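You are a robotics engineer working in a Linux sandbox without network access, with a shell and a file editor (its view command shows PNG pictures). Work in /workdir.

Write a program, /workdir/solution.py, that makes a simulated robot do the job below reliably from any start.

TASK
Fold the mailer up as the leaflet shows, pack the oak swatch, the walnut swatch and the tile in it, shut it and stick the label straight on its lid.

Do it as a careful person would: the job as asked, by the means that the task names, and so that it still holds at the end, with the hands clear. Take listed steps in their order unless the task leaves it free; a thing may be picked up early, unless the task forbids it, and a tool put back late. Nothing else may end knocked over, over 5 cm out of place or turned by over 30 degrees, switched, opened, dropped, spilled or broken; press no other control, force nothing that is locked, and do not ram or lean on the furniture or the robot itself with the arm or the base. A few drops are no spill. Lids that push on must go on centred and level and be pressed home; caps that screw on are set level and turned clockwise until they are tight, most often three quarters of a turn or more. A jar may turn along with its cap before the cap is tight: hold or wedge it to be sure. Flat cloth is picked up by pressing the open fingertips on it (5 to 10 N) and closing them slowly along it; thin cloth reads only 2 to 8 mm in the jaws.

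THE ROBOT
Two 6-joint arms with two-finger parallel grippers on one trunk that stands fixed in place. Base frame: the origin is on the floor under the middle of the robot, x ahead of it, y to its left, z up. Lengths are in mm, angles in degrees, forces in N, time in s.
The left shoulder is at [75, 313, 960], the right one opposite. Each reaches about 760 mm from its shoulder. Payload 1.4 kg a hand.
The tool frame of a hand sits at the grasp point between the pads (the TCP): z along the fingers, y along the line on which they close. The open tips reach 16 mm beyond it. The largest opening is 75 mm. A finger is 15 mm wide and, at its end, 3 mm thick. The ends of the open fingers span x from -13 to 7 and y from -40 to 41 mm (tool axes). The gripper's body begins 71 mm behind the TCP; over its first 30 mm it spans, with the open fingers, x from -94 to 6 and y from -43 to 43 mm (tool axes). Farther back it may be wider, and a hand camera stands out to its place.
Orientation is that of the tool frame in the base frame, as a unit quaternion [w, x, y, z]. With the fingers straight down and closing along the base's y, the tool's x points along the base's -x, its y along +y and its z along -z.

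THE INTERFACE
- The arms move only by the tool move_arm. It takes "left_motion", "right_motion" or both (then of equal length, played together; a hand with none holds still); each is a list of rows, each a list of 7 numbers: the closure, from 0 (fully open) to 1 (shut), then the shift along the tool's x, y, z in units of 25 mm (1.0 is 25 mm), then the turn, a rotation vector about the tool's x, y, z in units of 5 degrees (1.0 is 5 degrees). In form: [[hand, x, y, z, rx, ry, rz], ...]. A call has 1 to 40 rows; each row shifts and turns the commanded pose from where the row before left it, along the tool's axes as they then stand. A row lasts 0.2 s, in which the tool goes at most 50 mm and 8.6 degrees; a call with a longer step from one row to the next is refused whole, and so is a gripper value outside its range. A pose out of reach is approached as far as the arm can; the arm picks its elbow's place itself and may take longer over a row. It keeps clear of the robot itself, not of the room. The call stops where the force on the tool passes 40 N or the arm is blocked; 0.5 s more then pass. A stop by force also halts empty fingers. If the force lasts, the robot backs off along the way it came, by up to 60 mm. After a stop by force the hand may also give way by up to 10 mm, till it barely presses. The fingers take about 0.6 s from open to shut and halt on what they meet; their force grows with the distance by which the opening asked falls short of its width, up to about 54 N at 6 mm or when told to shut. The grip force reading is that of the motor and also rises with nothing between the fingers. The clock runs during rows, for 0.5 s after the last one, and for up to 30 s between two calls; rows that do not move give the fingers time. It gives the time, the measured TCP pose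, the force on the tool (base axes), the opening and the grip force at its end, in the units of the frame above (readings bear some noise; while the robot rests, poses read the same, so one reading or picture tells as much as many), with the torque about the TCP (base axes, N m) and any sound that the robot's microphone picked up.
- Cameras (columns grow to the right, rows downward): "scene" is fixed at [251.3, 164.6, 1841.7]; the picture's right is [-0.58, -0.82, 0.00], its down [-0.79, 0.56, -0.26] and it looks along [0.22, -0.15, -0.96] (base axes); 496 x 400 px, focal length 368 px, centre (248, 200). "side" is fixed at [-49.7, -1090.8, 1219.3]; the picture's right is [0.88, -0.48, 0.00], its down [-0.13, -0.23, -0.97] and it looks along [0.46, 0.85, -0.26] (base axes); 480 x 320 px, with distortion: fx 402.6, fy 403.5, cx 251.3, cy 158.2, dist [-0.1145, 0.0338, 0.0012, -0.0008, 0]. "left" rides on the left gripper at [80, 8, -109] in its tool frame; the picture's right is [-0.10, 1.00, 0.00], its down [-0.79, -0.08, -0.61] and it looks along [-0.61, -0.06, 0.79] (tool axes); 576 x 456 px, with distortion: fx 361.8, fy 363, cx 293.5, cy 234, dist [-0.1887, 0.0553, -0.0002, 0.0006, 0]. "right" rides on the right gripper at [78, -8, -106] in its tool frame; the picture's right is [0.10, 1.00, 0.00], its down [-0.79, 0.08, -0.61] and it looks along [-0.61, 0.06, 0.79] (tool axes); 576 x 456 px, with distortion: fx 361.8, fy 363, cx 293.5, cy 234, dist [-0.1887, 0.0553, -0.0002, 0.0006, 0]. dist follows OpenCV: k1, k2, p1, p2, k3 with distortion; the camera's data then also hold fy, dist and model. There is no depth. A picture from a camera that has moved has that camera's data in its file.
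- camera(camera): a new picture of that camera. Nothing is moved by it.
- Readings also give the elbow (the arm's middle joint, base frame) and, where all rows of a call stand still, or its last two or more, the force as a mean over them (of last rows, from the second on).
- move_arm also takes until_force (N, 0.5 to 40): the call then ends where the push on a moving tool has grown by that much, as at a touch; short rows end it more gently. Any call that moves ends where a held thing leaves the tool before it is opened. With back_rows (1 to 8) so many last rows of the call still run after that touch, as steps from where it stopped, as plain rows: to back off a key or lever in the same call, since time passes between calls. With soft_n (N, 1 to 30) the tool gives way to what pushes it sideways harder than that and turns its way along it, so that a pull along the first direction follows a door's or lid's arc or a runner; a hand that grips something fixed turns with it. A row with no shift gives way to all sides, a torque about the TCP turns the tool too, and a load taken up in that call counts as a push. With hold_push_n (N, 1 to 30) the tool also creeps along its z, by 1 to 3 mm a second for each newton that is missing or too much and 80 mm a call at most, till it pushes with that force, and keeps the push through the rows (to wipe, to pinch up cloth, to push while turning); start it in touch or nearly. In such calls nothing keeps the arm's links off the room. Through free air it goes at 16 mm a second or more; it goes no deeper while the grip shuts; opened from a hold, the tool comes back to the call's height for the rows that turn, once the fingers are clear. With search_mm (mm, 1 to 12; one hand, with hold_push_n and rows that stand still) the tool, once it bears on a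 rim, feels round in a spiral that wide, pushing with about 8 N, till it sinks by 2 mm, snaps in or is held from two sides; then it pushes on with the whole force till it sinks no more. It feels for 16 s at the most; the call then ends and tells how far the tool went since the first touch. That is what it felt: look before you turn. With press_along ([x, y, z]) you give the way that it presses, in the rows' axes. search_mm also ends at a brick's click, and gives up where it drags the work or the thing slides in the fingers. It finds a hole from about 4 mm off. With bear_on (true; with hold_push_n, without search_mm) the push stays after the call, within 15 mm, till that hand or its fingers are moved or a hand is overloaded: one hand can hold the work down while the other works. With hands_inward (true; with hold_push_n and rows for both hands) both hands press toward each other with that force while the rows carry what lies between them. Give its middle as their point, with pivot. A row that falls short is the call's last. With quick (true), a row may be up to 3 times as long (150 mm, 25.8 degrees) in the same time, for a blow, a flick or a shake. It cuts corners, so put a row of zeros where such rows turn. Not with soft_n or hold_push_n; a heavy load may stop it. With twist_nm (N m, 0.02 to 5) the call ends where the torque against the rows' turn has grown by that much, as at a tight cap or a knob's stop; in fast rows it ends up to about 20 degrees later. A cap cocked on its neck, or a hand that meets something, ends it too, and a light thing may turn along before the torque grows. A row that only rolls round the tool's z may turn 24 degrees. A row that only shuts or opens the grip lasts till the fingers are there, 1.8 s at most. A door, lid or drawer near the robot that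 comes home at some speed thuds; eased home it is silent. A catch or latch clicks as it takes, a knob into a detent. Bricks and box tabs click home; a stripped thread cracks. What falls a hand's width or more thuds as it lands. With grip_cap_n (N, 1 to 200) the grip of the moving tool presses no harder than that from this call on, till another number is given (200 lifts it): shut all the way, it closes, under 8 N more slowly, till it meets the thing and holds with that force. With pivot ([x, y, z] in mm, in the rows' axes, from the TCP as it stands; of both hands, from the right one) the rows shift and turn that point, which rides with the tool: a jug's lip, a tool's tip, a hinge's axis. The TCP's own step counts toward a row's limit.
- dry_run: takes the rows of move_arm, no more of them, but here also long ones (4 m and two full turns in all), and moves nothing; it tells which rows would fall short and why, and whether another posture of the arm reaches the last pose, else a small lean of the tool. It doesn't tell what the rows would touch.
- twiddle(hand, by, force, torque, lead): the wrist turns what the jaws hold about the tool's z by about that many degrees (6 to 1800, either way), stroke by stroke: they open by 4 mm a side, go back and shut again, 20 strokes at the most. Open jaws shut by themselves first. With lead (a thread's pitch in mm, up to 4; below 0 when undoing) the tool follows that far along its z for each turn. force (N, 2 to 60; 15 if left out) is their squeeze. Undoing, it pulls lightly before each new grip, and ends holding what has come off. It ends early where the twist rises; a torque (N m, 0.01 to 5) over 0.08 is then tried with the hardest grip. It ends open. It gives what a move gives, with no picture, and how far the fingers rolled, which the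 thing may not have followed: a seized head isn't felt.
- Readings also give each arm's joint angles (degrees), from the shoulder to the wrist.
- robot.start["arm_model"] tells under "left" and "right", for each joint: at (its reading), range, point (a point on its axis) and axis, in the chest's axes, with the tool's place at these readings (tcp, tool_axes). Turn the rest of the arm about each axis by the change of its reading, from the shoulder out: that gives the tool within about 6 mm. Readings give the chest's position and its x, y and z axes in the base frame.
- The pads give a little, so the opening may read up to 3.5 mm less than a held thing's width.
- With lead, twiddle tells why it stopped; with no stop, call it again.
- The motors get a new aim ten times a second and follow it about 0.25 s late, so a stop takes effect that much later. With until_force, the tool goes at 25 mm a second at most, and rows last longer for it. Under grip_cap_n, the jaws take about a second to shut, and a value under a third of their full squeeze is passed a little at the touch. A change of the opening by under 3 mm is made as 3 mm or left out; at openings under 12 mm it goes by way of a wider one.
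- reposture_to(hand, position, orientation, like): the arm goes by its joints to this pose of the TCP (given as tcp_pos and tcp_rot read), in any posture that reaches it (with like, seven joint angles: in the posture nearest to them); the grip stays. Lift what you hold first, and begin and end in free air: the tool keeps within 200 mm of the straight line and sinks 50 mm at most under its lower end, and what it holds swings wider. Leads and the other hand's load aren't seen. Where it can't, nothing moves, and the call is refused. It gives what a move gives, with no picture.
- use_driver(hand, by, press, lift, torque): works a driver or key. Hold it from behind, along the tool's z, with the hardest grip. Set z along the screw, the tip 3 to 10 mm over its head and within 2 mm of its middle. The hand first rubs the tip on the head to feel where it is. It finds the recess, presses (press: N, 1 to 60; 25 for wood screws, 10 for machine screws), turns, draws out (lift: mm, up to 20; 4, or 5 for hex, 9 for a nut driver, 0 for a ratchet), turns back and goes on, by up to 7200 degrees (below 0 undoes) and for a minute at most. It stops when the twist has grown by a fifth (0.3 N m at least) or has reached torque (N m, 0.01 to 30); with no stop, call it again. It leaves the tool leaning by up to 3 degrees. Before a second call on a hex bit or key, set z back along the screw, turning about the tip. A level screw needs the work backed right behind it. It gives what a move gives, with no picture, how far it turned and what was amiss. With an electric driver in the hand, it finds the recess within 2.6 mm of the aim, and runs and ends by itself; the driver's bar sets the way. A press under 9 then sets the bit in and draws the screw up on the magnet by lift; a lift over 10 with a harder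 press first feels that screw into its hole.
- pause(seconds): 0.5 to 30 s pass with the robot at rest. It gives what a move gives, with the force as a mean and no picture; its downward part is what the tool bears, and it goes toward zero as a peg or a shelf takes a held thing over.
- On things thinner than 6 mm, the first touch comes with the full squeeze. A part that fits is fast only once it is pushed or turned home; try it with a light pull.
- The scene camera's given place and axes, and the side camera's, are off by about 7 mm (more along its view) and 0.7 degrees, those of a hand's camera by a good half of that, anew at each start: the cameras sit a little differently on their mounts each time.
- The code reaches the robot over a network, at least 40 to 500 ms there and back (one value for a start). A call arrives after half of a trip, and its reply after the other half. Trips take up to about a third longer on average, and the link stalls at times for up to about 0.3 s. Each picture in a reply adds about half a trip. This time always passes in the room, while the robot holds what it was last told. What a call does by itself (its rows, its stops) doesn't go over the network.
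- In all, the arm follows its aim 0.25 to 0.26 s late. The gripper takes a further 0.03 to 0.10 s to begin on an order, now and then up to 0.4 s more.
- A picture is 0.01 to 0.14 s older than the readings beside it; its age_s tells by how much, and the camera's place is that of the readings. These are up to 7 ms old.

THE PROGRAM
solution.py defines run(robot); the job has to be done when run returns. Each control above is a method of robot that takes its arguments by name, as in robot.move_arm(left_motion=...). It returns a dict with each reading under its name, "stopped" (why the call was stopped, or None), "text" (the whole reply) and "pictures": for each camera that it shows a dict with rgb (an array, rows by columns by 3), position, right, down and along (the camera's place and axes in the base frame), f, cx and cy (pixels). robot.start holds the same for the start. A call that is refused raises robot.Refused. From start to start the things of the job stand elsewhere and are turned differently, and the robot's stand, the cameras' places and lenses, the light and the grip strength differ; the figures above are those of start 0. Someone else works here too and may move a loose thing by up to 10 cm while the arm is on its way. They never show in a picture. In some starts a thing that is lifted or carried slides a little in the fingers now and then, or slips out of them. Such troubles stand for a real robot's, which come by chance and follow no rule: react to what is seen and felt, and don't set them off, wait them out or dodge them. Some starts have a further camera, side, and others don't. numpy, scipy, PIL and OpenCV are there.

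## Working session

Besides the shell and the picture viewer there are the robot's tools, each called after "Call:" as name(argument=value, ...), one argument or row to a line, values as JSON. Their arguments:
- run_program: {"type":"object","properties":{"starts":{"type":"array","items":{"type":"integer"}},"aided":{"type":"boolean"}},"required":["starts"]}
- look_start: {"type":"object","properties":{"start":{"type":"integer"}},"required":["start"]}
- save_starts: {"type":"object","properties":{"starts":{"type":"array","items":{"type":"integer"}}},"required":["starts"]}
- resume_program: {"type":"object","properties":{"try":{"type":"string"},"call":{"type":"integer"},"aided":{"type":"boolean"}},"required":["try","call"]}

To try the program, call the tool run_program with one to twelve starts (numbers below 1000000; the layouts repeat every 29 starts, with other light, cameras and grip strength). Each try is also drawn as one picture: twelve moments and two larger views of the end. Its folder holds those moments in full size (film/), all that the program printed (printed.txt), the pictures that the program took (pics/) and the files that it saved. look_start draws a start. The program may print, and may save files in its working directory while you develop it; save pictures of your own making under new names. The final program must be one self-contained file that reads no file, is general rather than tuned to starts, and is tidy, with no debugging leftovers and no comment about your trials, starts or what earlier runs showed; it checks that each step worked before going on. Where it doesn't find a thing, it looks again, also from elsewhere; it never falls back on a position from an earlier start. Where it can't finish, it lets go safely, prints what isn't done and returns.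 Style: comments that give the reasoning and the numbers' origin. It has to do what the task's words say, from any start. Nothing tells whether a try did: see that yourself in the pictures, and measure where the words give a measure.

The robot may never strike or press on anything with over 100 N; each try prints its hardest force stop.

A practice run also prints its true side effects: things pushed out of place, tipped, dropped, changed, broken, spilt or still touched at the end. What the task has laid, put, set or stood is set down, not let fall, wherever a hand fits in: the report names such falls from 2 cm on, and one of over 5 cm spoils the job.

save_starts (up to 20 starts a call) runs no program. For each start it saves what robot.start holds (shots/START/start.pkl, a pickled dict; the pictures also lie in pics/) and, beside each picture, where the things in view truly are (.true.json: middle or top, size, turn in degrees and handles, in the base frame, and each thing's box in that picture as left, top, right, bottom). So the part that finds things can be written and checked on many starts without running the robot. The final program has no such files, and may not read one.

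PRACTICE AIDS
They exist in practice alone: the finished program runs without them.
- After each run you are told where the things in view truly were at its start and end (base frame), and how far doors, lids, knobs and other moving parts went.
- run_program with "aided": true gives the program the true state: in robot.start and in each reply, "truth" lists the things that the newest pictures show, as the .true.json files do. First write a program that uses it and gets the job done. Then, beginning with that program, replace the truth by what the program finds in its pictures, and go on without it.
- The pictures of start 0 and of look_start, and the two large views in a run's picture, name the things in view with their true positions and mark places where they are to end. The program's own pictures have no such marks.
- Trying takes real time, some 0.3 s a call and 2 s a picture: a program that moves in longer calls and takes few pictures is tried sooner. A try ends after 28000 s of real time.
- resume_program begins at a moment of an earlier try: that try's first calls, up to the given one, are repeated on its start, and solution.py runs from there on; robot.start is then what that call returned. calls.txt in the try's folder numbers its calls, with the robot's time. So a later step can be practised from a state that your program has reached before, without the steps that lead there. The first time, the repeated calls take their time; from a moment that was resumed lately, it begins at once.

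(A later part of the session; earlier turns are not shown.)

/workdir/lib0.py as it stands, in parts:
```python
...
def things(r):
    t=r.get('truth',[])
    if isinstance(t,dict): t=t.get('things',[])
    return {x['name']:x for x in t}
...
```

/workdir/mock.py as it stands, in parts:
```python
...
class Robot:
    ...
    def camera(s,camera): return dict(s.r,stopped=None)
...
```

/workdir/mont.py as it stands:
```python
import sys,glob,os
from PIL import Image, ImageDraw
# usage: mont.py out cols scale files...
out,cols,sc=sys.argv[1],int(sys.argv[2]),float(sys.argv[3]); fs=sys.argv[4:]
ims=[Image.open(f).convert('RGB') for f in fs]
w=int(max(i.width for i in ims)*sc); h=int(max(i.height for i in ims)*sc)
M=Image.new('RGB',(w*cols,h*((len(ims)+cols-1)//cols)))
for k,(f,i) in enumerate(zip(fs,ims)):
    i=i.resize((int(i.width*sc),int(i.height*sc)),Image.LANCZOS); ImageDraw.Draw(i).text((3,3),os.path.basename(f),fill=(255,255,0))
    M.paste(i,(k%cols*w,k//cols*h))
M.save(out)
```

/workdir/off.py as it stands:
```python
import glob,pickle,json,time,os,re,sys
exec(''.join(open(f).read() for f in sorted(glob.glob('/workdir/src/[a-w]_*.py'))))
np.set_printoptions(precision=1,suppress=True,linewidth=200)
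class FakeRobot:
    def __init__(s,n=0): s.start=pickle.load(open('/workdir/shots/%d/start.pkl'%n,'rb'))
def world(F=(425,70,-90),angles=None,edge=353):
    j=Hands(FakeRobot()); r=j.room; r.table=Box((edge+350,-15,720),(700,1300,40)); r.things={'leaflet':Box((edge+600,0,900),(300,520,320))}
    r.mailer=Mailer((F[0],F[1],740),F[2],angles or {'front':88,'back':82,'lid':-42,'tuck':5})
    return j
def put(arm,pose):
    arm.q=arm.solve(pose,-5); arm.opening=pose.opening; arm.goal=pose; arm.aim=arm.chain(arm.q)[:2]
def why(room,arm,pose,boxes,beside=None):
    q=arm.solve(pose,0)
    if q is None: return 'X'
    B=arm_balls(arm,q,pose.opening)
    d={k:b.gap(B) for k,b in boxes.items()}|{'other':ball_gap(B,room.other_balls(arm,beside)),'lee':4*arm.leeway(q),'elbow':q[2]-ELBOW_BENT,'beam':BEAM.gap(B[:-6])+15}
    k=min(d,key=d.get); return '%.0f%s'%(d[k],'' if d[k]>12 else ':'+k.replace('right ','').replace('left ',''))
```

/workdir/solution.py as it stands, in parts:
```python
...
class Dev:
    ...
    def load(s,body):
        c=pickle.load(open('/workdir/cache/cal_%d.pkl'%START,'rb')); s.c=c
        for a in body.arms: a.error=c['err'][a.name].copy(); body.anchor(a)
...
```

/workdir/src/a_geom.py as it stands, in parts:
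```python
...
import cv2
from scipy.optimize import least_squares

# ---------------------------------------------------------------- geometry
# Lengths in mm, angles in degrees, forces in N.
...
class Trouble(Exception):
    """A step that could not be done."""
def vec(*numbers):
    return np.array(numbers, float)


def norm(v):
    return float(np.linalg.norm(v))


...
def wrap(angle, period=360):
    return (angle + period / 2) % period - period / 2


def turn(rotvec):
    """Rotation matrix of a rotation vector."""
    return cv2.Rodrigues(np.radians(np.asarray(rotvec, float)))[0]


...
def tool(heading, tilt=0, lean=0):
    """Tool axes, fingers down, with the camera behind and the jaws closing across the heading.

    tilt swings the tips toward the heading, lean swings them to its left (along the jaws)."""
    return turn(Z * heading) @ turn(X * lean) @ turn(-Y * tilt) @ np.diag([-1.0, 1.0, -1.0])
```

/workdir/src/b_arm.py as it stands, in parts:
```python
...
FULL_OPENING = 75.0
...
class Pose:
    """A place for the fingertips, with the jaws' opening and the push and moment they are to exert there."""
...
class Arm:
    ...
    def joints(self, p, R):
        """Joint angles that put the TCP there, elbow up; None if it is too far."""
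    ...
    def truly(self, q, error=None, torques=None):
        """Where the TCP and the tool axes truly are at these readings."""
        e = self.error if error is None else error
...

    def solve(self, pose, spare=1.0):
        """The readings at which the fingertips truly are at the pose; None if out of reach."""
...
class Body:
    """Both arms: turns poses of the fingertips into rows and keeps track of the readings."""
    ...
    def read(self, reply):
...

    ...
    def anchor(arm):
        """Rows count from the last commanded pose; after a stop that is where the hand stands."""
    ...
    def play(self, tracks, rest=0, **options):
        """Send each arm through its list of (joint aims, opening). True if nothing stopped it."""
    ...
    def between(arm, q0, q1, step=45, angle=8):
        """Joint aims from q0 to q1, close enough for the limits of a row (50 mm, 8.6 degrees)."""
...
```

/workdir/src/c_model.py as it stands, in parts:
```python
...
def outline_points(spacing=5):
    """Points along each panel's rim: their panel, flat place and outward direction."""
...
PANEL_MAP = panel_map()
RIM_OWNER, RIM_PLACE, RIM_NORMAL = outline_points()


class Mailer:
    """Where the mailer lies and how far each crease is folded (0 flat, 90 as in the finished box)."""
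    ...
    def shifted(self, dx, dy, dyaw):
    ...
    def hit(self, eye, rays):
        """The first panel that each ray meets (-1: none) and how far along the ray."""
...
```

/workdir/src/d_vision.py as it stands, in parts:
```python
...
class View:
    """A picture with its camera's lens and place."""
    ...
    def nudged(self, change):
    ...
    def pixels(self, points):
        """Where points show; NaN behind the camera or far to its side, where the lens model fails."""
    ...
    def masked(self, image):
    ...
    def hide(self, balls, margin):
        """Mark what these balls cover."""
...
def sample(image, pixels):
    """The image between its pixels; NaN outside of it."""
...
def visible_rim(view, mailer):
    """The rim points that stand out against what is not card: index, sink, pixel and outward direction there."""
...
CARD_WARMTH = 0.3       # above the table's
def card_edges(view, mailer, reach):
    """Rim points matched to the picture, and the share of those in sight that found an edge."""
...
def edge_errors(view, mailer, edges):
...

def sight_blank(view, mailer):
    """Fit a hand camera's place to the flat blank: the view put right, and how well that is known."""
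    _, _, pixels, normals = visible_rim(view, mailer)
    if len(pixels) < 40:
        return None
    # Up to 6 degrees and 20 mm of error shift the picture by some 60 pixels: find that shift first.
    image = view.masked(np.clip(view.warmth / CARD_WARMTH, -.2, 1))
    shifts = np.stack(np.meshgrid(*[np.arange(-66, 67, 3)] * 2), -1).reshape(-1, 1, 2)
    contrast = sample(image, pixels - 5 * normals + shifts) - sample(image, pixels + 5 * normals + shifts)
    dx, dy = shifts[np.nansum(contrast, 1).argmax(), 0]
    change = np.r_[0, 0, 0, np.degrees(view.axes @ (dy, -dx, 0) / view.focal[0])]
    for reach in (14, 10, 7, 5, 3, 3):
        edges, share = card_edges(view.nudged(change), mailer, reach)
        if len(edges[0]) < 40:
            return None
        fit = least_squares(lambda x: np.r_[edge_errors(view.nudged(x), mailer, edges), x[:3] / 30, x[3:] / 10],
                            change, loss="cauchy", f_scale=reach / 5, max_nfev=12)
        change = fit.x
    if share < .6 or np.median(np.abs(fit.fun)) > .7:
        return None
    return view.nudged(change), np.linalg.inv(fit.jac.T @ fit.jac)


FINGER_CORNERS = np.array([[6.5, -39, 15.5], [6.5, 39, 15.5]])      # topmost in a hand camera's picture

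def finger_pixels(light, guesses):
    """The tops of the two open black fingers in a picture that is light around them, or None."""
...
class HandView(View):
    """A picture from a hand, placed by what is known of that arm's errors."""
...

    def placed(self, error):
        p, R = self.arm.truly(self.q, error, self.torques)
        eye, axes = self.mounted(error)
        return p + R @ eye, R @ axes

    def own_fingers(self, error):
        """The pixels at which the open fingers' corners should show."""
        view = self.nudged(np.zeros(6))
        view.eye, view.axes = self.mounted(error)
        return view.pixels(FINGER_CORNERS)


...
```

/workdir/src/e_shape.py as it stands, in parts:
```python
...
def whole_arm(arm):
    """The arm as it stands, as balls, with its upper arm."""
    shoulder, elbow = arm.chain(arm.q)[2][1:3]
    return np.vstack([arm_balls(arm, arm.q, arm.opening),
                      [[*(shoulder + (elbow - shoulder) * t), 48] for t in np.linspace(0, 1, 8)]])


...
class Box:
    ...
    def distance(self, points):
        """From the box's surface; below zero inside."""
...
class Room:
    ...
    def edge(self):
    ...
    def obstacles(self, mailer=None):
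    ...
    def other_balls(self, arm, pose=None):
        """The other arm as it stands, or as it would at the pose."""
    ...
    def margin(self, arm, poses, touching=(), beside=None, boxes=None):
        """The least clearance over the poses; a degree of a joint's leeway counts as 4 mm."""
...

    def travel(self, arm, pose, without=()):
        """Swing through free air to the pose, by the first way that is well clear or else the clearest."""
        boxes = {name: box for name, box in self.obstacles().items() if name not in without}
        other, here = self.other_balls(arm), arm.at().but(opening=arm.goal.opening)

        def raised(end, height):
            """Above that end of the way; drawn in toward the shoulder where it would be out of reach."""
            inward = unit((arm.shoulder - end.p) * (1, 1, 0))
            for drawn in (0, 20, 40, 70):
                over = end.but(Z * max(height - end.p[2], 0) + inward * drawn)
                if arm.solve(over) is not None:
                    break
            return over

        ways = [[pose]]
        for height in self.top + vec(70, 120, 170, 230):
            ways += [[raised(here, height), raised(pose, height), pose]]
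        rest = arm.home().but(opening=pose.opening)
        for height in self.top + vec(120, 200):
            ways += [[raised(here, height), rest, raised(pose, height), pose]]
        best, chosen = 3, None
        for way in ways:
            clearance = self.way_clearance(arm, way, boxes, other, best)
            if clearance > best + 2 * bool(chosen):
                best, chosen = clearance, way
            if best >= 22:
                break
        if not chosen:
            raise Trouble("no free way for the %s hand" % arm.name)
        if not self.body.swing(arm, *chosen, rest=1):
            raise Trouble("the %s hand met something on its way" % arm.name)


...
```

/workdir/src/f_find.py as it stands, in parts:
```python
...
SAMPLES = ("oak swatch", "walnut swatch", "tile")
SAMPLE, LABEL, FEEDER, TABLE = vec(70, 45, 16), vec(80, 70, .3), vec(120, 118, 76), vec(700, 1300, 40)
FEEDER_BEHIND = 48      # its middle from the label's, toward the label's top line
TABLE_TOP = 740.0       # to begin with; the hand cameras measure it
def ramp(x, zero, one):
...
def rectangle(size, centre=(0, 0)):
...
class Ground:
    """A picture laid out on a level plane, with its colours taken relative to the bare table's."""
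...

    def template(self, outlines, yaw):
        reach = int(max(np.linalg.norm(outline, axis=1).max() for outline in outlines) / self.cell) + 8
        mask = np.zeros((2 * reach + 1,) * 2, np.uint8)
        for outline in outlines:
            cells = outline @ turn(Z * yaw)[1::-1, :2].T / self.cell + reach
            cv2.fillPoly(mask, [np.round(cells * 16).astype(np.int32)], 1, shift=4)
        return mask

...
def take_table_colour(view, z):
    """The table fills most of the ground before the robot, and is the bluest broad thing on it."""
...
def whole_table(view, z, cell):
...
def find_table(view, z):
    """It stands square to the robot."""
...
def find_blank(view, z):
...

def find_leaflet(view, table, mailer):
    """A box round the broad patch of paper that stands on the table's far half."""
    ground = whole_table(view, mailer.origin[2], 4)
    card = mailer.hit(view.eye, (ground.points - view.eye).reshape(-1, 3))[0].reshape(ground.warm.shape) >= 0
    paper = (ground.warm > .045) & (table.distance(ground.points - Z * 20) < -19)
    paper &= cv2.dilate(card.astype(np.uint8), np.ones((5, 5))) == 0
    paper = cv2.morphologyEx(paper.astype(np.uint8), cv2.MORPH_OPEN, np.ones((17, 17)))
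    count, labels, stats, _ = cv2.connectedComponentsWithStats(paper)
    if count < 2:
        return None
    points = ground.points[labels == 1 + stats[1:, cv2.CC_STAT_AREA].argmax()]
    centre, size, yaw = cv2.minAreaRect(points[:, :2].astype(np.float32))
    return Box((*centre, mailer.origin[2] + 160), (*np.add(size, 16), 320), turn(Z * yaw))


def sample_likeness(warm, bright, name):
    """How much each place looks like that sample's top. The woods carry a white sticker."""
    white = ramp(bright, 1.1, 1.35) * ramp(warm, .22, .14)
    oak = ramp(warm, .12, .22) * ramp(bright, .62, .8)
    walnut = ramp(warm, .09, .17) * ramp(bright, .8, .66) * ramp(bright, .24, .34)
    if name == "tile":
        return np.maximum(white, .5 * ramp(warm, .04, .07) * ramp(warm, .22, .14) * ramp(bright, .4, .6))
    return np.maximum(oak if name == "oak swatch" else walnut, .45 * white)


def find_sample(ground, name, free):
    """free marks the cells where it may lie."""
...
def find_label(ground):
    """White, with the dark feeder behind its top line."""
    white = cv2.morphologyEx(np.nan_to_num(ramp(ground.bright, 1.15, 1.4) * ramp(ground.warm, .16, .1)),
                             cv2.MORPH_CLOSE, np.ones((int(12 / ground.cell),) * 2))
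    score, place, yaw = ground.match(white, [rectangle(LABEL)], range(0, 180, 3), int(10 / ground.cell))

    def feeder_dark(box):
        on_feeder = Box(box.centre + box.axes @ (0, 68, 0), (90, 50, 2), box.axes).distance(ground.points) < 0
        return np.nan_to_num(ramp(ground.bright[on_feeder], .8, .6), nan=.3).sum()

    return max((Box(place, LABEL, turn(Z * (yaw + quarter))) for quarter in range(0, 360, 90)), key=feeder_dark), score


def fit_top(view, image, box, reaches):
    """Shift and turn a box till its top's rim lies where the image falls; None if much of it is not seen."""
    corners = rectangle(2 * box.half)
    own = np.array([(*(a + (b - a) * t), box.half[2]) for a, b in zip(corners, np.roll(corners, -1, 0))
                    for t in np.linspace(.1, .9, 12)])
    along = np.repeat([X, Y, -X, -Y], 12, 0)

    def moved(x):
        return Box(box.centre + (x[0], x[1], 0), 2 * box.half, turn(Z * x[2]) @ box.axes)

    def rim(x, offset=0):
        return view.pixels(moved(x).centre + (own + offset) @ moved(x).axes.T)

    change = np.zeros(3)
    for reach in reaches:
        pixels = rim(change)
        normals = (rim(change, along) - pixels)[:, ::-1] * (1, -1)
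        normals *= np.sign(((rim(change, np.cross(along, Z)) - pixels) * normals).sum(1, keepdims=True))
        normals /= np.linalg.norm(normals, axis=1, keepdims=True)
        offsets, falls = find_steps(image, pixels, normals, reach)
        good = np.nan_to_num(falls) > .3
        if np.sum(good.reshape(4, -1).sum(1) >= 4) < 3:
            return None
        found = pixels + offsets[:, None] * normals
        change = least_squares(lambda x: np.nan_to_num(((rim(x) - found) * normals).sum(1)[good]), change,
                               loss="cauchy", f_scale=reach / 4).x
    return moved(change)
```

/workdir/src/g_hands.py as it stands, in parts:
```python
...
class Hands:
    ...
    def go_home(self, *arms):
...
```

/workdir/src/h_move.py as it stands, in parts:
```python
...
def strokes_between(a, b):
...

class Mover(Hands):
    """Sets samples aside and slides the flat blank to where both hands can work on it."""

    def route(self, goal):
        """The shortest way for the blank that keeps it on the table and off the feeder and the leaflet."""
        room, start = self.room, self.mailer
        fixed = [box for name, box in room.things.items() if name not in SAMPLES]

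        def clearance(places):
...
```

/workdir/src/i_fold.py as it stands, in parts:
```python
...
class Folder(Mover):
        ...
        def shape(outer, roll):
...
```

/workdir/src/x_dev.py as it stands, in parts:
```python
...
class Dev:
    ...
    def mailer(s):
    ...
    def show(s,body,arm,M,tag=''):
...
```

```bash
cd /workdir && cat e8.py | cut -c1-240; echo; cat cal2.py | cut -c1-240; ls runs/012_start14 | tr '\n' ' '; python3 mont.py /tmp/m.png 6 .42 $(ls runs/012_start14/pics/*{left,right}.png | head -24)
```

```text
def run(robot):
    b=Bot(robot); V=[]
    t=things(robot.start); L=t['label']; c=np.array(L['centre']); log(L)
    def snap(h):
        r=robot.camera(camera=h); V.append((h,{k:v for k,v in b.last.items() if k not in('pictures','text')},r['pictures'][h]))
    b.go(left=([300,400,1000],DOWN,0),right=([380,-180,900],DOWN,0))
    b.go(left=([380,120,1000],T(-90,66),0),rest=3); snap('left')
    b.go(right=([380,-180,900],T(90,0),0),rest=3); snap('left')
    b.go(right=([380,-180,900],T(90,0),1),rest=5); snap('left')
    b.go(right=([380,-180,900],T(-60,0),0),rest=3); snap('left')
    b.go(left=([300,400,1000],DOWN,0))
    for az,tl,d in ((0,20,[-60,0,110]),(0,60,[-120,0,70]),(-20,75,[-130,30,50])):
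        b.go(right=(c+d,T(az,tl),0),rest=3); snap('right')
    b.go(right=([480,-200,1000],T(0,40),0),rest=3);b.go(right=([520,-50,930],T(0,60),0),rest=3); snap('right')
    pickle.dump(V,open('views.pkl','wb'))
    import os
    log(os.getcwd(),os.path.exists('/workdir/lib0.py'))

from cal import *
np.set_printoptions(precision=2)
OUT=pickle.load(open('v/cal.pkl','rb'))
ex=lambda w:Rot.from_rotvec(np.radians(w)).as_matrix()
def model(h,r,pic,P):
    q=np.array(r[h+'_joint angles'])[[0,1,3,4,5,6]]; p=np.array(r[h+'_tcp_pos']);R=q2R(r[h+'_tcp_rot'])
    pic=ortho_cam(pic)
    C=np.column_stack([pic['right'],pic['down'],pic['along']]); c=pic['position']
    # camera mount
    c=c+R@P.get('ct',np.zeros(3)); C=R@ex(P.get('cr',np.zeros(3)))@R.T@C
    _,_,JP,JA=fk(h,q)
    dq=P.get('q',np.zeros(6)).copy()
    if 'sag' in P:
        m=[(JP[2],1.2),(JP[3],1.0),(p-R@[44,0,90],0.9)]
        tau=np.array([sum(np.cross(a-JP[i],-Z*w*9.8)@JA[i] for k,(a,w) in enumerate(m) if k>=(0,0,1,2,2,2)[i])/1000 for i in range(6)])
        dq+=P['sag']*tau
    if 'gain' in P: dq+=P['gain']*(q-[20,30,90,50,90,0])/50
    if 'play' in P: dq+=P['play']*np.clip(r['dir'],-1,1)
    for i in range(5,-1,-1):
        Q=ex(JA[i]*dq[i]); c=JP[i]+Q@(c-JP[i]); C=Q@C
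    o=np.array([400,0,800.]); Q=ex(P.get('br',np.zeros(3))); c=o+Q@(c-o)+P.get('bt',np.zeros(3)); C=Q@C
    k=dict(pic);k['position']=c;k['right'],k['down'],k['along']=C.T; return k
SZ=dict(ct=(3,5),cr=(3,.6),q=(6,2),br=(3,4),bt=(3,20),sag=(6,.5),gain=(6,1),play=(6,.3))
def fit(D,keys):
    sig=np.concatenate([np.full(*SZ[k]) for k in keys]).astype(float)
    def un(x):
        P={};i=0
        for k in keys: P[k]=x[i:i+SZ[k][0]]; i+=SZ[k][0]
        return P
    def f(x):
        P=un(x);R=[]
        for h,r,pic,k,_,sd,E,o,M in D:
            Pz,q,n=E[2:]; R.append(((project(model(h,r,pic,P),Pz[::2])-q[::2])*n[::2]).sum(1))
        return np.r_[np.concatenate(R),x/sig*2]
    r=least_squares(f,np.zeros(len(sig)),loss='soft_l1',x_scale=sig); P=un(r.x)
    e=[]
    for h,rr,pic,k,_,sd,E,o,M in D:
        m=model(h,rr,pic,P); t=np.array(rr[h+'_tcp_pos'])-pic['position']; l=np.array([t@pic[a] for a in('right','down','along')])
        tp=lambda c:c['position']+l@np.array([c['right'],c['down'],c['along']])
        e.append(tp(m)-tp(k))
    return P,np.sqrt(np.mean(np.clip(r.fun[:-len(sig)],-4,4)**2)),np.array(e)
if __name__=='__main__':
  for s in OUT:
    for h in HANDS:
        D=[d for d in OUT[s] if d[0]==h]
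        for keys in (['br','bt'],['br','bt','ct','cr'],['br','bt','ct','cr','q'],['br','bt','ct','cr','q','sag']):
            P,rms,e=fit(D,keys); print(s,h[0],'%.2f'%rms,np.sqrt((e**2).mean(0)),P if len(keys) in (5,6) and s in (0,14) else '')
calls.txt film film.png pics printed.txt rec.pkl solution.py views.pkl 
```

View /tmp/m.png

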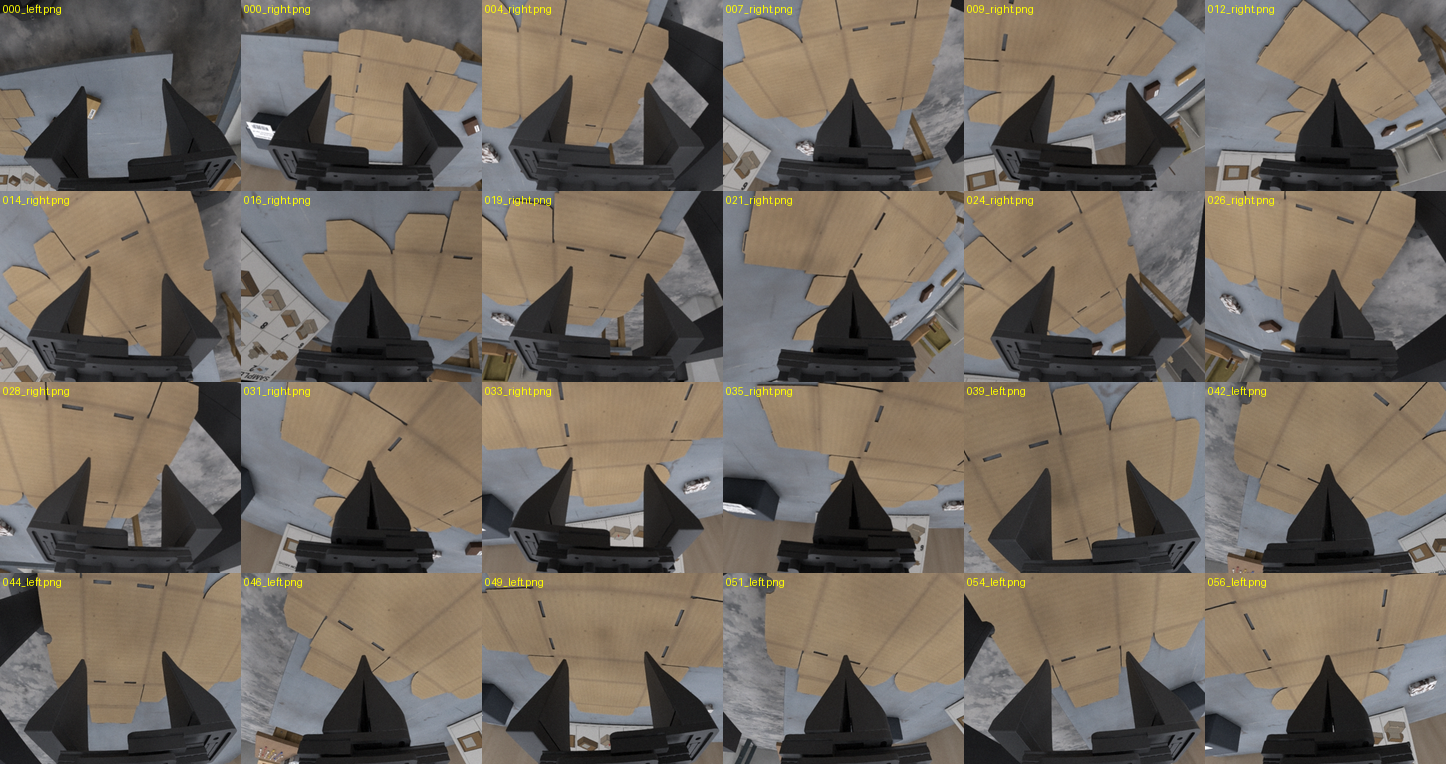

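```bash
cd /workdir && sed -n '/^def run/,$p' runs/012_start14/solution.py | cut -c1-260; cat t_cal*.py 2>/dev/null | head -0; python3 - <<'E'
from off import *
for n in (0,29,14,22):
    c=pickle.load(open('cache/cal_%d.pkl'%n,'rb'))
    for k,e in c['err'].items(): print(n,k[0],np.round(e,1))
E
```

```text
def run(robot):
    b=Bot(robot)
    W,M=mframe(robot.start)
    rng=np.random.default_rng(1)
    b.go(left=([300,400,950],DOWN,1),right=([300,-400,950],DOWN,1))
    robot.camera(camera='scene')
    V=[]
    for h,s in (('right',1),('left',-1)):
        n=0
        while n<14:
            p=np.array([rng.uniform(340,520),-s*rng.uniform(-60,200),rng.uniform(800,880)])
            R=TT(rng.uniform(-10,30),s*rng.uniform(-20,35),s*rng.uniform(-10,100))
            if margin(h,p,R)<8: continue
            c=p+R@[79,0,-108]; a=R@[-.45,0,.89]; hit=c+a*(742-c[2])/a[2]
            if np.linalg.norm(hit-W(0,50,0))>130 or a[2]>-.6: continue
            q0=ik(h,*b.cmd[h])
            w=rv(b.cmd[h][1].T@R)
            if min(margin(h,b.cmd[h][0]*(1-t)+p*t,b.cmd[h][1]@Rot.from_rotvec(np.radians(w)*t).as_matrix()) for t in (.2,.4,.6,.8))<3: continue
            b.go(**{h:(p,R,n%2)},rest=3); r=robot.camera(camera=h); n+=1
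            V.append((h,{k:v for k,v in b.last.items() if k not in('pictures','text')},r['pictures'][h],b.cmd[h]))
        b.go(**{h:([300,-s*400,950],DOWN,1)})
    pickle.dump(V,open('views.pkl','wb'))
0 l [ 0.3 -0.5 -0.1 -3.2  0.1  3.  -0.   0.   0.1  0.2  0.9  0.   0.3 -0.7  0.  -3.9 -2.3  3.6 -0.2 -0.2  0.1  1.9  0.1 -1.2]
0 r [ -0.   -0.4  -0.1  -0.5   1.5  -2.6   0.    0.    0.    0.4   0.7   0.    0.   -0.6  -0.    3.8   2.4   4.4   0.1  -0.2   0.3   5.6  -2.6 -12.6]
29 l [ 0.2 -0.7 -0.2 -2.9  0.1  3.3 -0.   0.1  0.1  0.2  0.8  0.   0.2 -0.9 -0.  -3.2 -0.3  1.9  0.2 -0.5  0.2 -4.6 -2.5  1.9]
29 r [ 0.  -0.4 -0.2 -0.6  1.4 -2.7  0.   0.   0.   0.4  0.8 -0.  -0.3 -0.4  0.   3.1  0.4  6.1 -0.2  0.2 -0.3 -2.5  0.3  4.3]
14 l [ 0.1 -0.6  0.6  0.5 -0.4 -0.8  0.   0.   0.1  0.6  0.9 -0.   0.3 -0.6 -0.  -1.  -0.7  4.1 -0.2  0.2  0.4  0.8  0.1  3.1]
14 r [ 0.  -0.1  0.3  1.9  1.2 -0.5 -0.   0.   0.1  0.6  0.9  0.  -0.2 -0.7  0.   1.1  0.7  3.9 -0.1 -0.2 -0.4  2.5 -5.6 -4.3]
22 l [-0.1 -0.2  0.3  3.6 -2.4  1.9  0.   0.1  0.1  0.5  0.7  0.   0.  -1.  -0.2 13.5  1.   3.5  0.  -0.5  0.  -4.5 -5.7  1.5]
22 r [  0.8  -0.4  -0.5  -0.2   4.    4.9   0.    0.1   0.    0.3   0.7  -0.   -0.1  -0.5   0.2 -13.3  -0.9   4.5  -0.3  -0.1  -0.3  -0.3   1.2  -2.3]
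```

```bash
cd /workdir && python3 - <<'E'
p='src/f_find.py'; s=open(p).read()
a=s.index('def find_leaflet'); b=s.index('def sample_likeness')
s=s[:a]+'''def find_leaflet(view, table, mailer):
    """The broad patch of paper on the table. It leans back, so its foot is the patch's near edge."""
    ground = whole_table(view, mailer.origin[2], 4)
    paper = (ground.warm > .045) & ground.bare(table, mailer, {})
    paper = cv2.morphologyEx(paper.astype(np.uint8), cv2.MORPH_OPEN, np.ones((17, 17)))
    count, labels, stats, _ = cv2.connectedComponentsWithStats(paper)
    if count < 2:
        return None
    patch = labels == 1 + stats[1:, cv2.CC_STAT_AREA].argmax()
    columns = np.flatnonzero(patch.any(0))
    near = ground.points[patch.argmax(0)[columns], columns]
    axes = turn(-Z * np.degrees(np.arctan(siegelslopes(near[:, 0], near[:, 1])[0])))
    foot, own = np.median(near @ axes[:, 0]), ground.points[patch] @ axes
    across = own[own[:, 0] < foot + 50, 1]
    return Box(axes @ (foot + 120, (across.min() + across.max()) / 2, mailer.origin[2] + 160),
               (250, np.ptp(across) + 16, 320), axes)


'''+s[b:]
s=s.replace('''    def template(self''','''    def bare(self, table, mailer, things):
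        """The cells in which the camera should see the table and nothing else that is known."""
        eye, points = self.view.eye, self.points
        rays = (points - eye) / (eye[2] - points[..., 2:])
        taken = mailer.hit(eye, rays.reshape(-1, 3))[0].reshape(points.shape[:2]) >= 0
        for box in things.values():
            for z in np.linspace(-.9, .9, 5) * box.half[2] + box.centre[2]:
                taken |= box.distance(eye + rays * (eye[2] - z)) < 0
        taken = cv2.dilate(taken.astype(np.uint8), np.ones((int(4 / self.cell) * 2 + 1,) * 2)) > 0
        return ~taken & (np.abs(points - table.centre) < table.half - 4)[..., :2].all(-1)

    def template(self''')
a=s.index('    def feeder_dark(box)'); b=s.index('def fit_top')
s=s[:a]+'''    def dark(box, behind, size):
        part = Box(box.centre + behind * box.axes[:, 1], (*size, 2), box.axes).distance(ground.points) < 0
        return -np.nan_to_num(ground.bright[part], nan=1).sum() / max(part.sum(), 1)

    turned = [Box(place, LABEL, turn(Z * (yaw + quarter))) for quarter in range(0, 360, 90)]
    return max(turned, key=lambda box: dark(box, 70, (90, 50)) + 2 * dark(box, -17, (50, 14))), score


'''+s[b:]
s=s.replace('"""White, with the dark feeder behind its top line."""','"""White, with the bar code at its foot and the dark feeder behind its head."""')
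open(p,'w').write(s)
p='src/a_geom.py'; s=open(p).read()
s=s.replace('from scipy.optimize import least_squares\n','from scipy.optimize import least_squares\nfrom scipy.stats import siegelslopes\n')
open(p,'w').write(s)
E
cat > t.py <<'E'
from off import *
import sys
O=[]
for n in range(49):
    r=FakeRobot(n); b=Body(r); v=View(r.start['pictures']['scene']); T={t['name']:t for t in json.load(open('shots/%d/pics/000_scene.true.json'%n))['things']}
    for a in b.arms: v.hide(whole_arm(a),10)
    take_table_colour(v,740); tb=find_table(v,740); m=T['mailer']; M=find_blank(v,740) or Mailer((*m['centre'][:2],740),m['yaw'])
    lf=find_leaflet(v,tb,M)
    lb,sc=find_label(whole_table(v,815,3)); t=T['label']
    print(n,'%.0f %.0f w%.0f'%(lf.centre[0]-125-tb.centre[0]+350,lf.yaw,2*lf.half[1]) if lf else None,'lab %.2f %.0f'%(sc,wrap(lb.yaw-t['yaw'])),end=' | ')
    if n in (4,7,8,16,19,22,26,40):
        im=v.rgb[...,::-1].copy(); im[v.hidden]//=2
        for bx,z in((lf,-1),(tb,1),(lb,1)):
            if bx: cv2.polylines(im,[np.nan_to_num(v.pixels(bx.centre+np.c_[rectangle(2*bx.half),np.full(4,z*bx.half[2])]@bx.axes.T)).astype(np.int32)],True,(0,255,0))
        O.append(im)
cv2.imwrite('/tmp/m.png',np.vstack([np.hstack(O[:4]),np.hstack(O[4:])]))
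E
python3 t.py
```

```text
0 481 1 w453 lab 0.89 0 | 1 484 2 w465 lab 0.88 -1 | 2 483 -4 w453 lab 0.87 0 | 3 481 0 w448 lab 0.89 1 | 4 450 -9 w451 lab 0.90 -1 | 5 519 -3 w463 lab 0.92 2 | 6 475 -4 w457 lab 0.88 -3 | 7 469 -4 w445 lab 0.92 -1 | 8 464 6 w458 lab 0.93 -1 | 9 481 0 w448 lab 0.94 1 | 10 478 -2 w460 lab 0.92 -2 | 11 489 0 w456 lab 0.90 -1 | 12 495 2 w452 lab 0.45 4 | 13 487 3 w444 lab 0.92 0 | 14 474 5 w450 lab 0.88 2 | 15 487 4 w481 lab 0.87 -2 | 16 493 0 w452 lab 0.89 -1 | 17 485 3 w465 lab 0.89 3 | 18 479 2 w444 lab 0.85 2 | 19 449 0 w456 lab 0.92 -2 | 20 489 0 w460 lab 0.90 2 | 21 483 -4 w453 lab 0.89 -2 | 22 477 3 w449 lab 0.91 -4 | 23 460 -9 w449 lab 0.41 177 | 24 472 2 w449 lab 0.82 -1 | 25 488 3 w455 lab 0.91 0 | 26 493 0 w460 lab 0.94 0 | 27 467 5 w462 lab 0.87 -1 | 28 477 0 w452 lab 0.90 -2 | 29 479 1 w456 lab 0.90 0 | 30 486 2 w453 lab 0.83 -1 | 31 483 -3 w457 lab 0.84 0 | 32 477 0 w448 lab 0.94 1 | 33 453 -9 w449 lab 0.76 -1 | 34 464 -5 w451 lab 0.90 -1 | 35 481 -4 w461 lab 0.57 -138 | 36 467 -3 w450 lab 0.89 -1 | 37 462 5 w455 lab 0.95 -1 | 38 489 0 w460 lab 0.90 1 | 39 485 -2 w456 lab 0.89 1 | 40 493 0 w240 lab 0.87 -1 | 41 495 2 w449 lab 0.90 1 | 42 476 3 w453 lab 0.91 0 | 43 473 4 w457 lab 0.89 2 | 44 476 4 w450 lab 0.93 1 | 45 485 0 w448 lab 0.89 -1 | 46 477 3 w447 lab 0.82 0 | 47 482 2 w460 lab 0.86 2 | 48 453 0 w460 lab 0.88 -2 | 
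```

View /tmp/m.png

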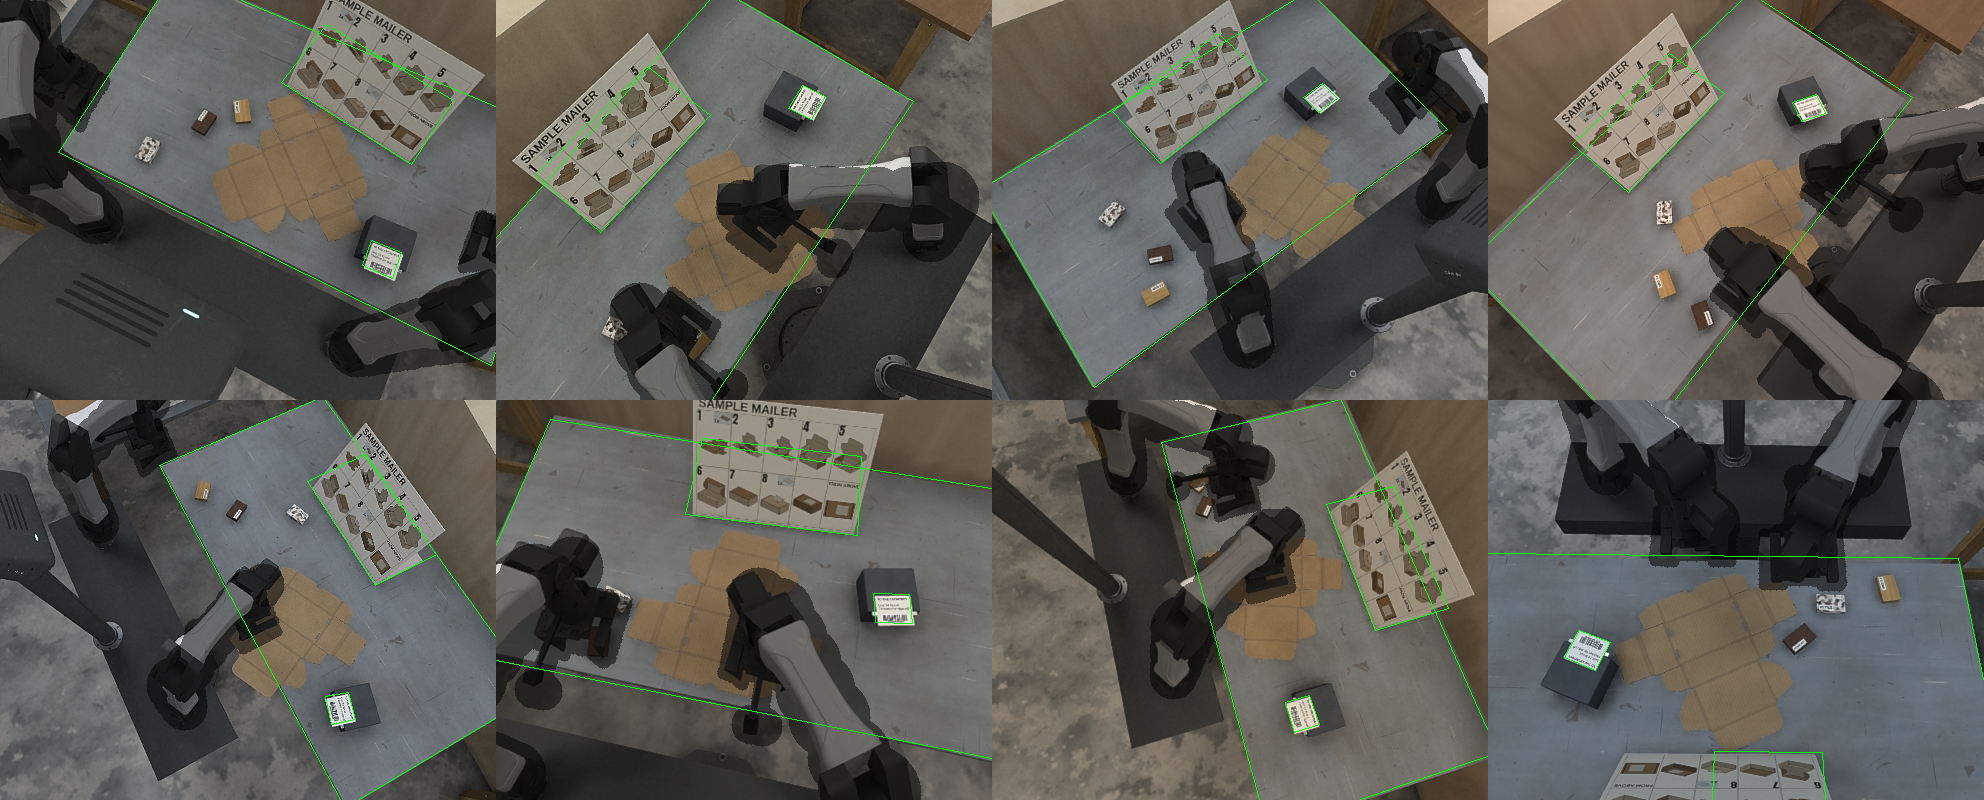

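```bash
cd /workdir && python3 - <<'E'
p='src/f_find.py'; s=open(p).read()
s=s.replace('''    across = own[own[:, 0] < foot + 50, 1]
    return Box(axes @ (foot + 120, (across.min() + across.max()) / 2, mailer.origin[2] + 160),
               (250, np.ptp(across) + 16, 320), axes)''','''    across = own[own[:, 0] < foot + 50, 1]
    # It is 430 mm wide: what is not seen of that may be at either end.
    return Box(axes @ (foot + 120, (across.min() + across.max()) / 2, mailer.origin[2] + 160),
               (250, max(np.ptp(across), 860 - np.ptp(across)) + 16, 320), axes)''')
open(p,'w').write(s)
p='src/e_shape.py'; s=open(p).read()
s=s.replace('(elbow - shoulder) * t), 48]','(elbow - shoulder) * t), 60]')
open(p,'w').write(s)
p='src/d_vision.py'; s=open(p).read()
a=s.index('def sight_blank'); b=s.index('FINGER_CORNERS =')
s=s[:a]+'''def sight_blank(view, mailer, doubt):
    """Fit a camera's place to the flat blank: the change that puts it right, and how well that is known."""
    _, _, pixels, normals = visible_rim(view, mailer)
    if len(pixels) < 40:
        return None
    # Up to 6 degrees and 20 mm of error shift the picture by some 60 pixels: find that shift first.
    image = view.masked(np.clip(view.warmth / CARD_WARMTH, -.2, 1))
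    shifts = np.stack(np.meshgrid(*[np.arange(-66, 67, 3)] * 2), -1).reshape(-1, 1, 2)
    contrast = sample(image, pixels - 5 * normals + shifts) - sample(image, pixels + 5 * normals + shifts)
    dx, dy = shifts[np.nansum(contrast, 1).argmax(), 0]
    change = np.r_[0, 0, 0, np.degrees(view.axes @ (dy, -dx, 0) / view.focal[0])]
    for reach in (14, 10, 7, 5, 3, 3):
        edges, share = card_edges(view.nudged(change), mailer, reach)
        if len(edges[0]) < 40:
            return None
        fit = least_squares(lambda x: np.r_[edge_errors(view.nudged(x), mailer, edges), x / doubt],
                            change, loss="cauchy", f_scale=reach / 5, max_nfev=12)
        change = fit.x
    if share < .6 or np.median(np.abs(fit.fun)) > .7:
        return None
    return change, np.linalg.inv(fit.jac.T @ fit.jac)


'''+s[b:]
s=s.replace('''    def placed(self, error):
        p, R = self.arm.truly(self.q, error, self.torques)
''','''    def placed(self, error, q=None):
        p, R = self.arm.truly(self.q, error, self.torques) if q is None else self.arm.truly(q, error)
''')
s=s.replace('''    def own_fingers(''','''    def foreseen(self, q):
        """The camera as it will stand at those joint readings."""
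        view = self.nudged(np.zeros(6))
        view.eye, view.axes = self.placed(self.arm.error, q)
        return view

    def own_fingers(''')
open(p,'w').write(s)
E
cat > src/g_look.py <<'E'

# ---------------------------------------------------------------- looking


class Looker(Hands):
    """Finds the things, and finds out how far the robot's readings are off."""

    def __init__(self, robot):
        super().__init__(robot)
        self.scene_error, self.calibrated = np.zeros(6), False

    def picture(self, camera):
        return self.robot.camera(camera=camera)["pictures"][camera]

    def scene(self):
        view = View(self.picture("scene")).nudged(self.scene_error)
        view.hide(np.vstack([whole_arm(arm) for arm in self.body.arms]), 8 if self.calibrated else 18)
        take_table_colour(view, TABLE_TOP)
        return view

    def hand_view(self, arm):
        view = HandView(self.picture(arm.name), arm)
        view.hide(whole_arm(self.body.other(arm)), 8)
        take_table_colour(view, TABLE_TOP)
        return view

    def stand_aside(self, x=190, y=550):
        """Both hands high up beside the table, where they hide least of it."""
        tracks = {}
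        for arm in self.body.arms:
            arm.goal, arm.trim = Pose((x, arm.side * y, 990), tool(0), FULL_OPENING), np.zeros(6)
            tracks[arm] = [(q, FULL_OPENING) for q in self.body.between(arm, arm.joints(*arm.aim), arm.solve(arm.goal))]
        self.body.play(tracks, rest=1)

    def survey(self, view):
        """Table, flat blank, leaflet, feeder and samples from a scene picture. True if all were there."""
        room = self.room
        z = room.top if room.table else TABLE_TOP
        table, blank = find_table(view, z), find_blank(view, z)
        if not table or not blank:
            return False
        room.table, room.mailer = table, fit_flat(view, blank)
        far_strip = Box(table.centre + (220, 0, 180), (260, TABLE[1], 320))
        room.things = {"leaflet": find_leaflet(view, table, room.mailer) or far_strip}
        return all([self.spot_label(view)] + [self.spot_sample(view, name) for name in SAMPLES])

    def spot_label(self, view, near=None):
        """Put the feeder down in the room; returns its label, or None if the view doesn't show that."""
        z = self.room.top + FEEDER[2] - 1
        label, score = find_label(Ground(view, vec(*near[:2], z), (150, 150), 2) if near is not None
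                                  else whole_table(view, z, 3))
        if score < .62:
            return None
        label = fit_top(view, ramp(view.grey / view.table_grey, 1.0, 1.4), label, (5, 3, 2)) or label
        self.room.things["feeder"] = Box(label.centre + label.axes @ (0, FEEDER_BEHIND, 1 - FEEDER[2] / 2), FEEDER,
                                         label.axes)
        return label

    def spot_sample(self, view, name, near=None):
        """Put the sample down in the room if the view shows it lying on the table."""
        room, z = self.room, self.room.top + SAMPLE[2]
        ground = whole_table(view, z, 3) if near is None else Ground(view, vec(*near[:2], z), (150, 150), 2)
        fixed = {key: box for key, box in room.things.items() if key not in SAMPLES}
        box, score = find_sample(ground, name, ground.bare(room.table, self.mailer, fixed))
        if score < .5:
            return None
        likeness = sample_likeness(view.warmth - view.table_warmth, view.grey / view.table_grey, name)
        room.things[name] = fit_top(view, view.masked(likeness), box, (5, 3)) or box
        return room.things[name]

    def viewpoints(self, arm, count):
        """Poses over the blank, as unlike as can be, from which the camera has much of its rim in clear view."""
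        lens, pool = self.hand_view(arm), []
        rim, outward = (each[OUTER_RIM] @ self.mailer.axes.T for each in (RIM_PLACE, RIM_NORMAL))
        for x, y, height, heading, tilt, lean in np.random.default_rng(0).uniform(
                (300, -90, 70, -25, -15, -30), (560, 260, 190, 115, 50, 35), (900, 6)):
            pose = Pose((x, arm.side * y, self.room.top + height), tool(-arm.side * heading, tilt, arm.side * lean),
                        FULL_OPENING)
            q = arm.solve(pose, spare=8)
            if q is None:
                continue
            # The fingers stand in the lower 60 % of the picture.
            off = np.abs(lens.foreseen(q).pixels(self.mailer.origin + rim) - lens.centre * (1, .45))
            seen = outward[(off < lens.centre * (.92, .38)).all(1), :2]
            if np.linalg.eigvalsh(seen.T @ seen)[0] > 22 and self.room.margin(arm, [pose]) > 30:
                pool.append((q / (20, 15, 20, 25, 25, 45), pose))
        chosen = pool[:1]
        while 0 < len(chosen) < min(count, len(pool)):
            chosen.append(max(pool, key=lambda each: min(norm(each[0] - other[0]) for other in chosen)))
        return [pose for _, pose in sorted(chosen, key=lambda each: each[0][5])]

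    def sight(self, arm):
        """Pictures of the blank from one hand: the sightings, and where its own fingers show."""
        sightings, fingers = [], []
        for pose in self.viewpoints(arm, 11):
            try:
                self.room.travel(arm, pose, least=20)
            except Trouble:
                continue
            view = self.hand_view(arm)
            fit = sight_blank(view, self.mailer, vec(30, 30, 30, 10, 10, 10))
            if fit:
                sightings.append((view, view.nudged(fit[0]), fit[1]))
            fingers.append(finger_pixels(view.light, view.own_fingers(arm.error)))
        self.go_home(arm)
        fingers = [each for each in fingers if each is not None]
        if len(sightings) < 5 or not fingers:
            raise Trouble("the %s hand's camera doesn't make out the blank" % arm.name)
        return sightings, (sightings[0][0], np.median(fingers, 0))

    def calibrate(self):
        """The blank is the yardstick: each hand looks at it in many postures, then the scene camera does."""
        before = self.mailer
        seen = {arm: self.sight(arm) for arm in self.body.arms}
        view = self.scene()
        after = fit_flat(view, before)
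        if strokes_between(before, after) > .03:
            raise Trouble("the blank was moved while the hands looked at it")
        mailer, self.misses = calibrate([each for sightings, _ in seen.values() for each in sightings],
                                        {arm: fingers for arm, (_, fingers) in seen.items()}, before)
        fit = sight_blank(view, mailer, 3 * view.doubt)
        if not fit:
            raise Trouble("the scene camera doesn't make out the blank")
        self.scene_error, self.calibrated = fit[0], True
        self.room.table.centre[2] += mailer.origin[2] - self.room.top
        for arm in self.body.arms:
            self.body.anchor(arm)
E
python3 - <<'E'
p='/workdir/src/c_model.py'; s=open(p).read()
s=s.replace('''RIM_OWNER, RIM_PLACE, RIM_NORMAL = outline_points()
''','''RIM_OWNER, RIM_PLACE, RIM_NORMAL = outline_points()
OUTER_RIM = PANEL_MAP[tuple((RIM_PLACE + 6 * RIM_NORMAL + (240.5, 130.5, 0)).astype(int).T[1::-1])] < 0
''')
open(p,'w').write(s)
p='/workdir/src/d_vision.py'; s=open(p).read()
s=s.replace('''def sight_blank(''','''def fit_flat(view, mailer):
    """The flat blank's place in one view."""
    for reach in (6, 4, 3, 2):
        edges, _ = card_edges(view, mailer, reach)
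        mailer = mailer.shifted(*least_squares(
            lambda x: np.r_[edge_errors(view, mailer.shifted(*x), edges), x / 30], np.zeros(3), loss="cauchy",
            f_scale=reach / 4).x)
    return mailer


def sight_blank(''')
open(p,'w').write(s)
p='/workdir/src/e_shape.py'; s=open(p).read()
s=s.replace('def travel(self, arm, pose, without=()):','def travel(self, arm, pose, least=3):').replace('''        boxes = {name: box for name, box in self.obstacles().items() if name not in without}
        other, here = self.other_balls(arm), arm''','''        boxes, other, here = self.obstacles(), self.other_balls(arm), arm''').replace('best, chosen = 3, None','best, chosen = least, None').replace('if best >= 22:','if best >= least + 19:')
open(p,'w').write(s)
p='/workdir/src/h_move.py'; s=open(p).read()
s=s.replace('class Mover(Hands)','class Mover(Looker)')
open(p,'w').write(s)
E
grep -n "without" src/*.py; cat > t.py <<'E'
from off import *
for n in (0,4,9,16,19,24,27,33):
    r=FakeRobot(n); r.camera=lambda camera:r.start; j=Looker(r); T={t['name']:t for t in json.load(open('shots/%d/pics/000_scene.true.json'%n))['things']}
    t0=time.time(); v=j.scene(); ok=j.survey(v); t1=time.time()
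    if j.mailer is None: m=T['mailer']; j.room.mailer=Mailer((*m['centre'][:2],740),m['yaw']); j.room.table=find_table(v,740)
    for a in j.body.arms: put(a,Pose((190,a.side*550,990),tool(0),75)); a.read_pose_=a.read_pose
    for a in j.body.arms:
        b=Body(r); hv=HandView(r.start['pictures'][a.name],getattr(b,a.name)); j.hand_view=lambda arm:hv
        P=j.viewpoints(a,11); Q=np.array([a.solve(p) for p in P]); print(n,ok,a.name,len(P),Q.mean(0),Q.std(0),np.mean([p.p for p in P],0))
print(t1-t0,time.time()-t1)
E
python3 t.py
```

```text
src/c_model.py:172:    """From a panel's crease to its far edge, without the inner walls' tabs."""
src/d_vision.py:60:        """Mark the black hands: broad, dark and without colour."""
0 True left 11 [ 25.2  17.9 110.4  33.9  83.3 -20.7] [20.  24.2 32.1 31.2 28.5 54.4] [381.9 127.  861.6]
0 True right 11 [ 25.2  17.9 110.4  33.9  83.3 -20.7] [20.  24.2 32.1 31.2 28.5 54.4] [ 381.9 -127.   861.6]
4 True left 11 [ 25.1  16.5 110.8  34.5  81.4 -21.8] [19.8 22.5 31.5 31.8 26.7 54.8] [377.4 126.6 867.7]
4 True right 11 [ 31.8  15.4 112.3  26.   88.4  -9.6] [17.2 22.5 32.2 27.2 28.  55.7] [386.5 -82.9 875.6]
9 True left 11 [ 32.5  15.4 111.2  30.7  88.9 -29.9] [19.1 21.3 30.2 27.6 24.5 53.8] [380.5  98.5 873.8]
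9 True right 11 [ 26.9  20.  107.5  32.6  88.3 -25.4] [19.3 26.4 33.5 31.4 27.9 53.4] [ 399.7 -128.8  859.9]
16 True left 11 [ 28.4  19.1 103.7  41.7  82.7 -22.6] [20.2 23.3 30.  29.8 26.  52.6] [371.  108.4 876.8]
16 True right 11 [ 25.6  20.6 105.   42.   81.  -30.4] [20.4 20.2 29.8 27.9 27.4 53.1] [ 376.6 -126.6  866.6]
19 True left 11 [ 33.2  19.5 107.4  34.3  81.8 -13. ] [19.3 23.9 33.5 28.1 25.8 45.2] [348.9  72.5 861.8]
19 True right 11 [ 24.3  19.1 107.5  38.   86.7 -25.1] [21.3 25.  33.9 29.9 28.2 53.6] [ 389.6 -150.   861.9]
24 False left 11 [ 25.2  17.9 110.4  33.9  83.3 -20.7] [20.  24.2 32.1 31.2 28.5 54.4] [381.9 127.  861.6]
24 False right 11 [ 25.1  16.5 110.8  34.5  81.4 -21.8] [19.8 22.5 31.5 31.8 26.7 54.8] [ 377.4 -126.6  867.7]
27 False left 11 [ 28.1  10.9 117.5  27.   83.4 -16.4] [18.6 21.6 29.4 29.1 25.9 53.7] [366.6 108.4 873.1]
27 False right 11 [ 33.8  16.1 111.1  29.5  86.2 -14.4] [19.6 21.4 32.2 29.2 26.4 50.6] [361.4 -75.7 872. ]
33 False left 11 [ 25.1  16.5 110.8  34.5  81.4 -21.8] [19.8 22.5 31.5 31.8 26.7 54.8] [377.4 126.6 867.7]
33 False right 11 [ 32.8  16.2 110.9  29.7  88.7 -29.2] [18.1 22.3 30.7 27.2 24.7 55.9] [383.1 -90.3 870.4]
9.831446886062622 16.394518852233887
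```

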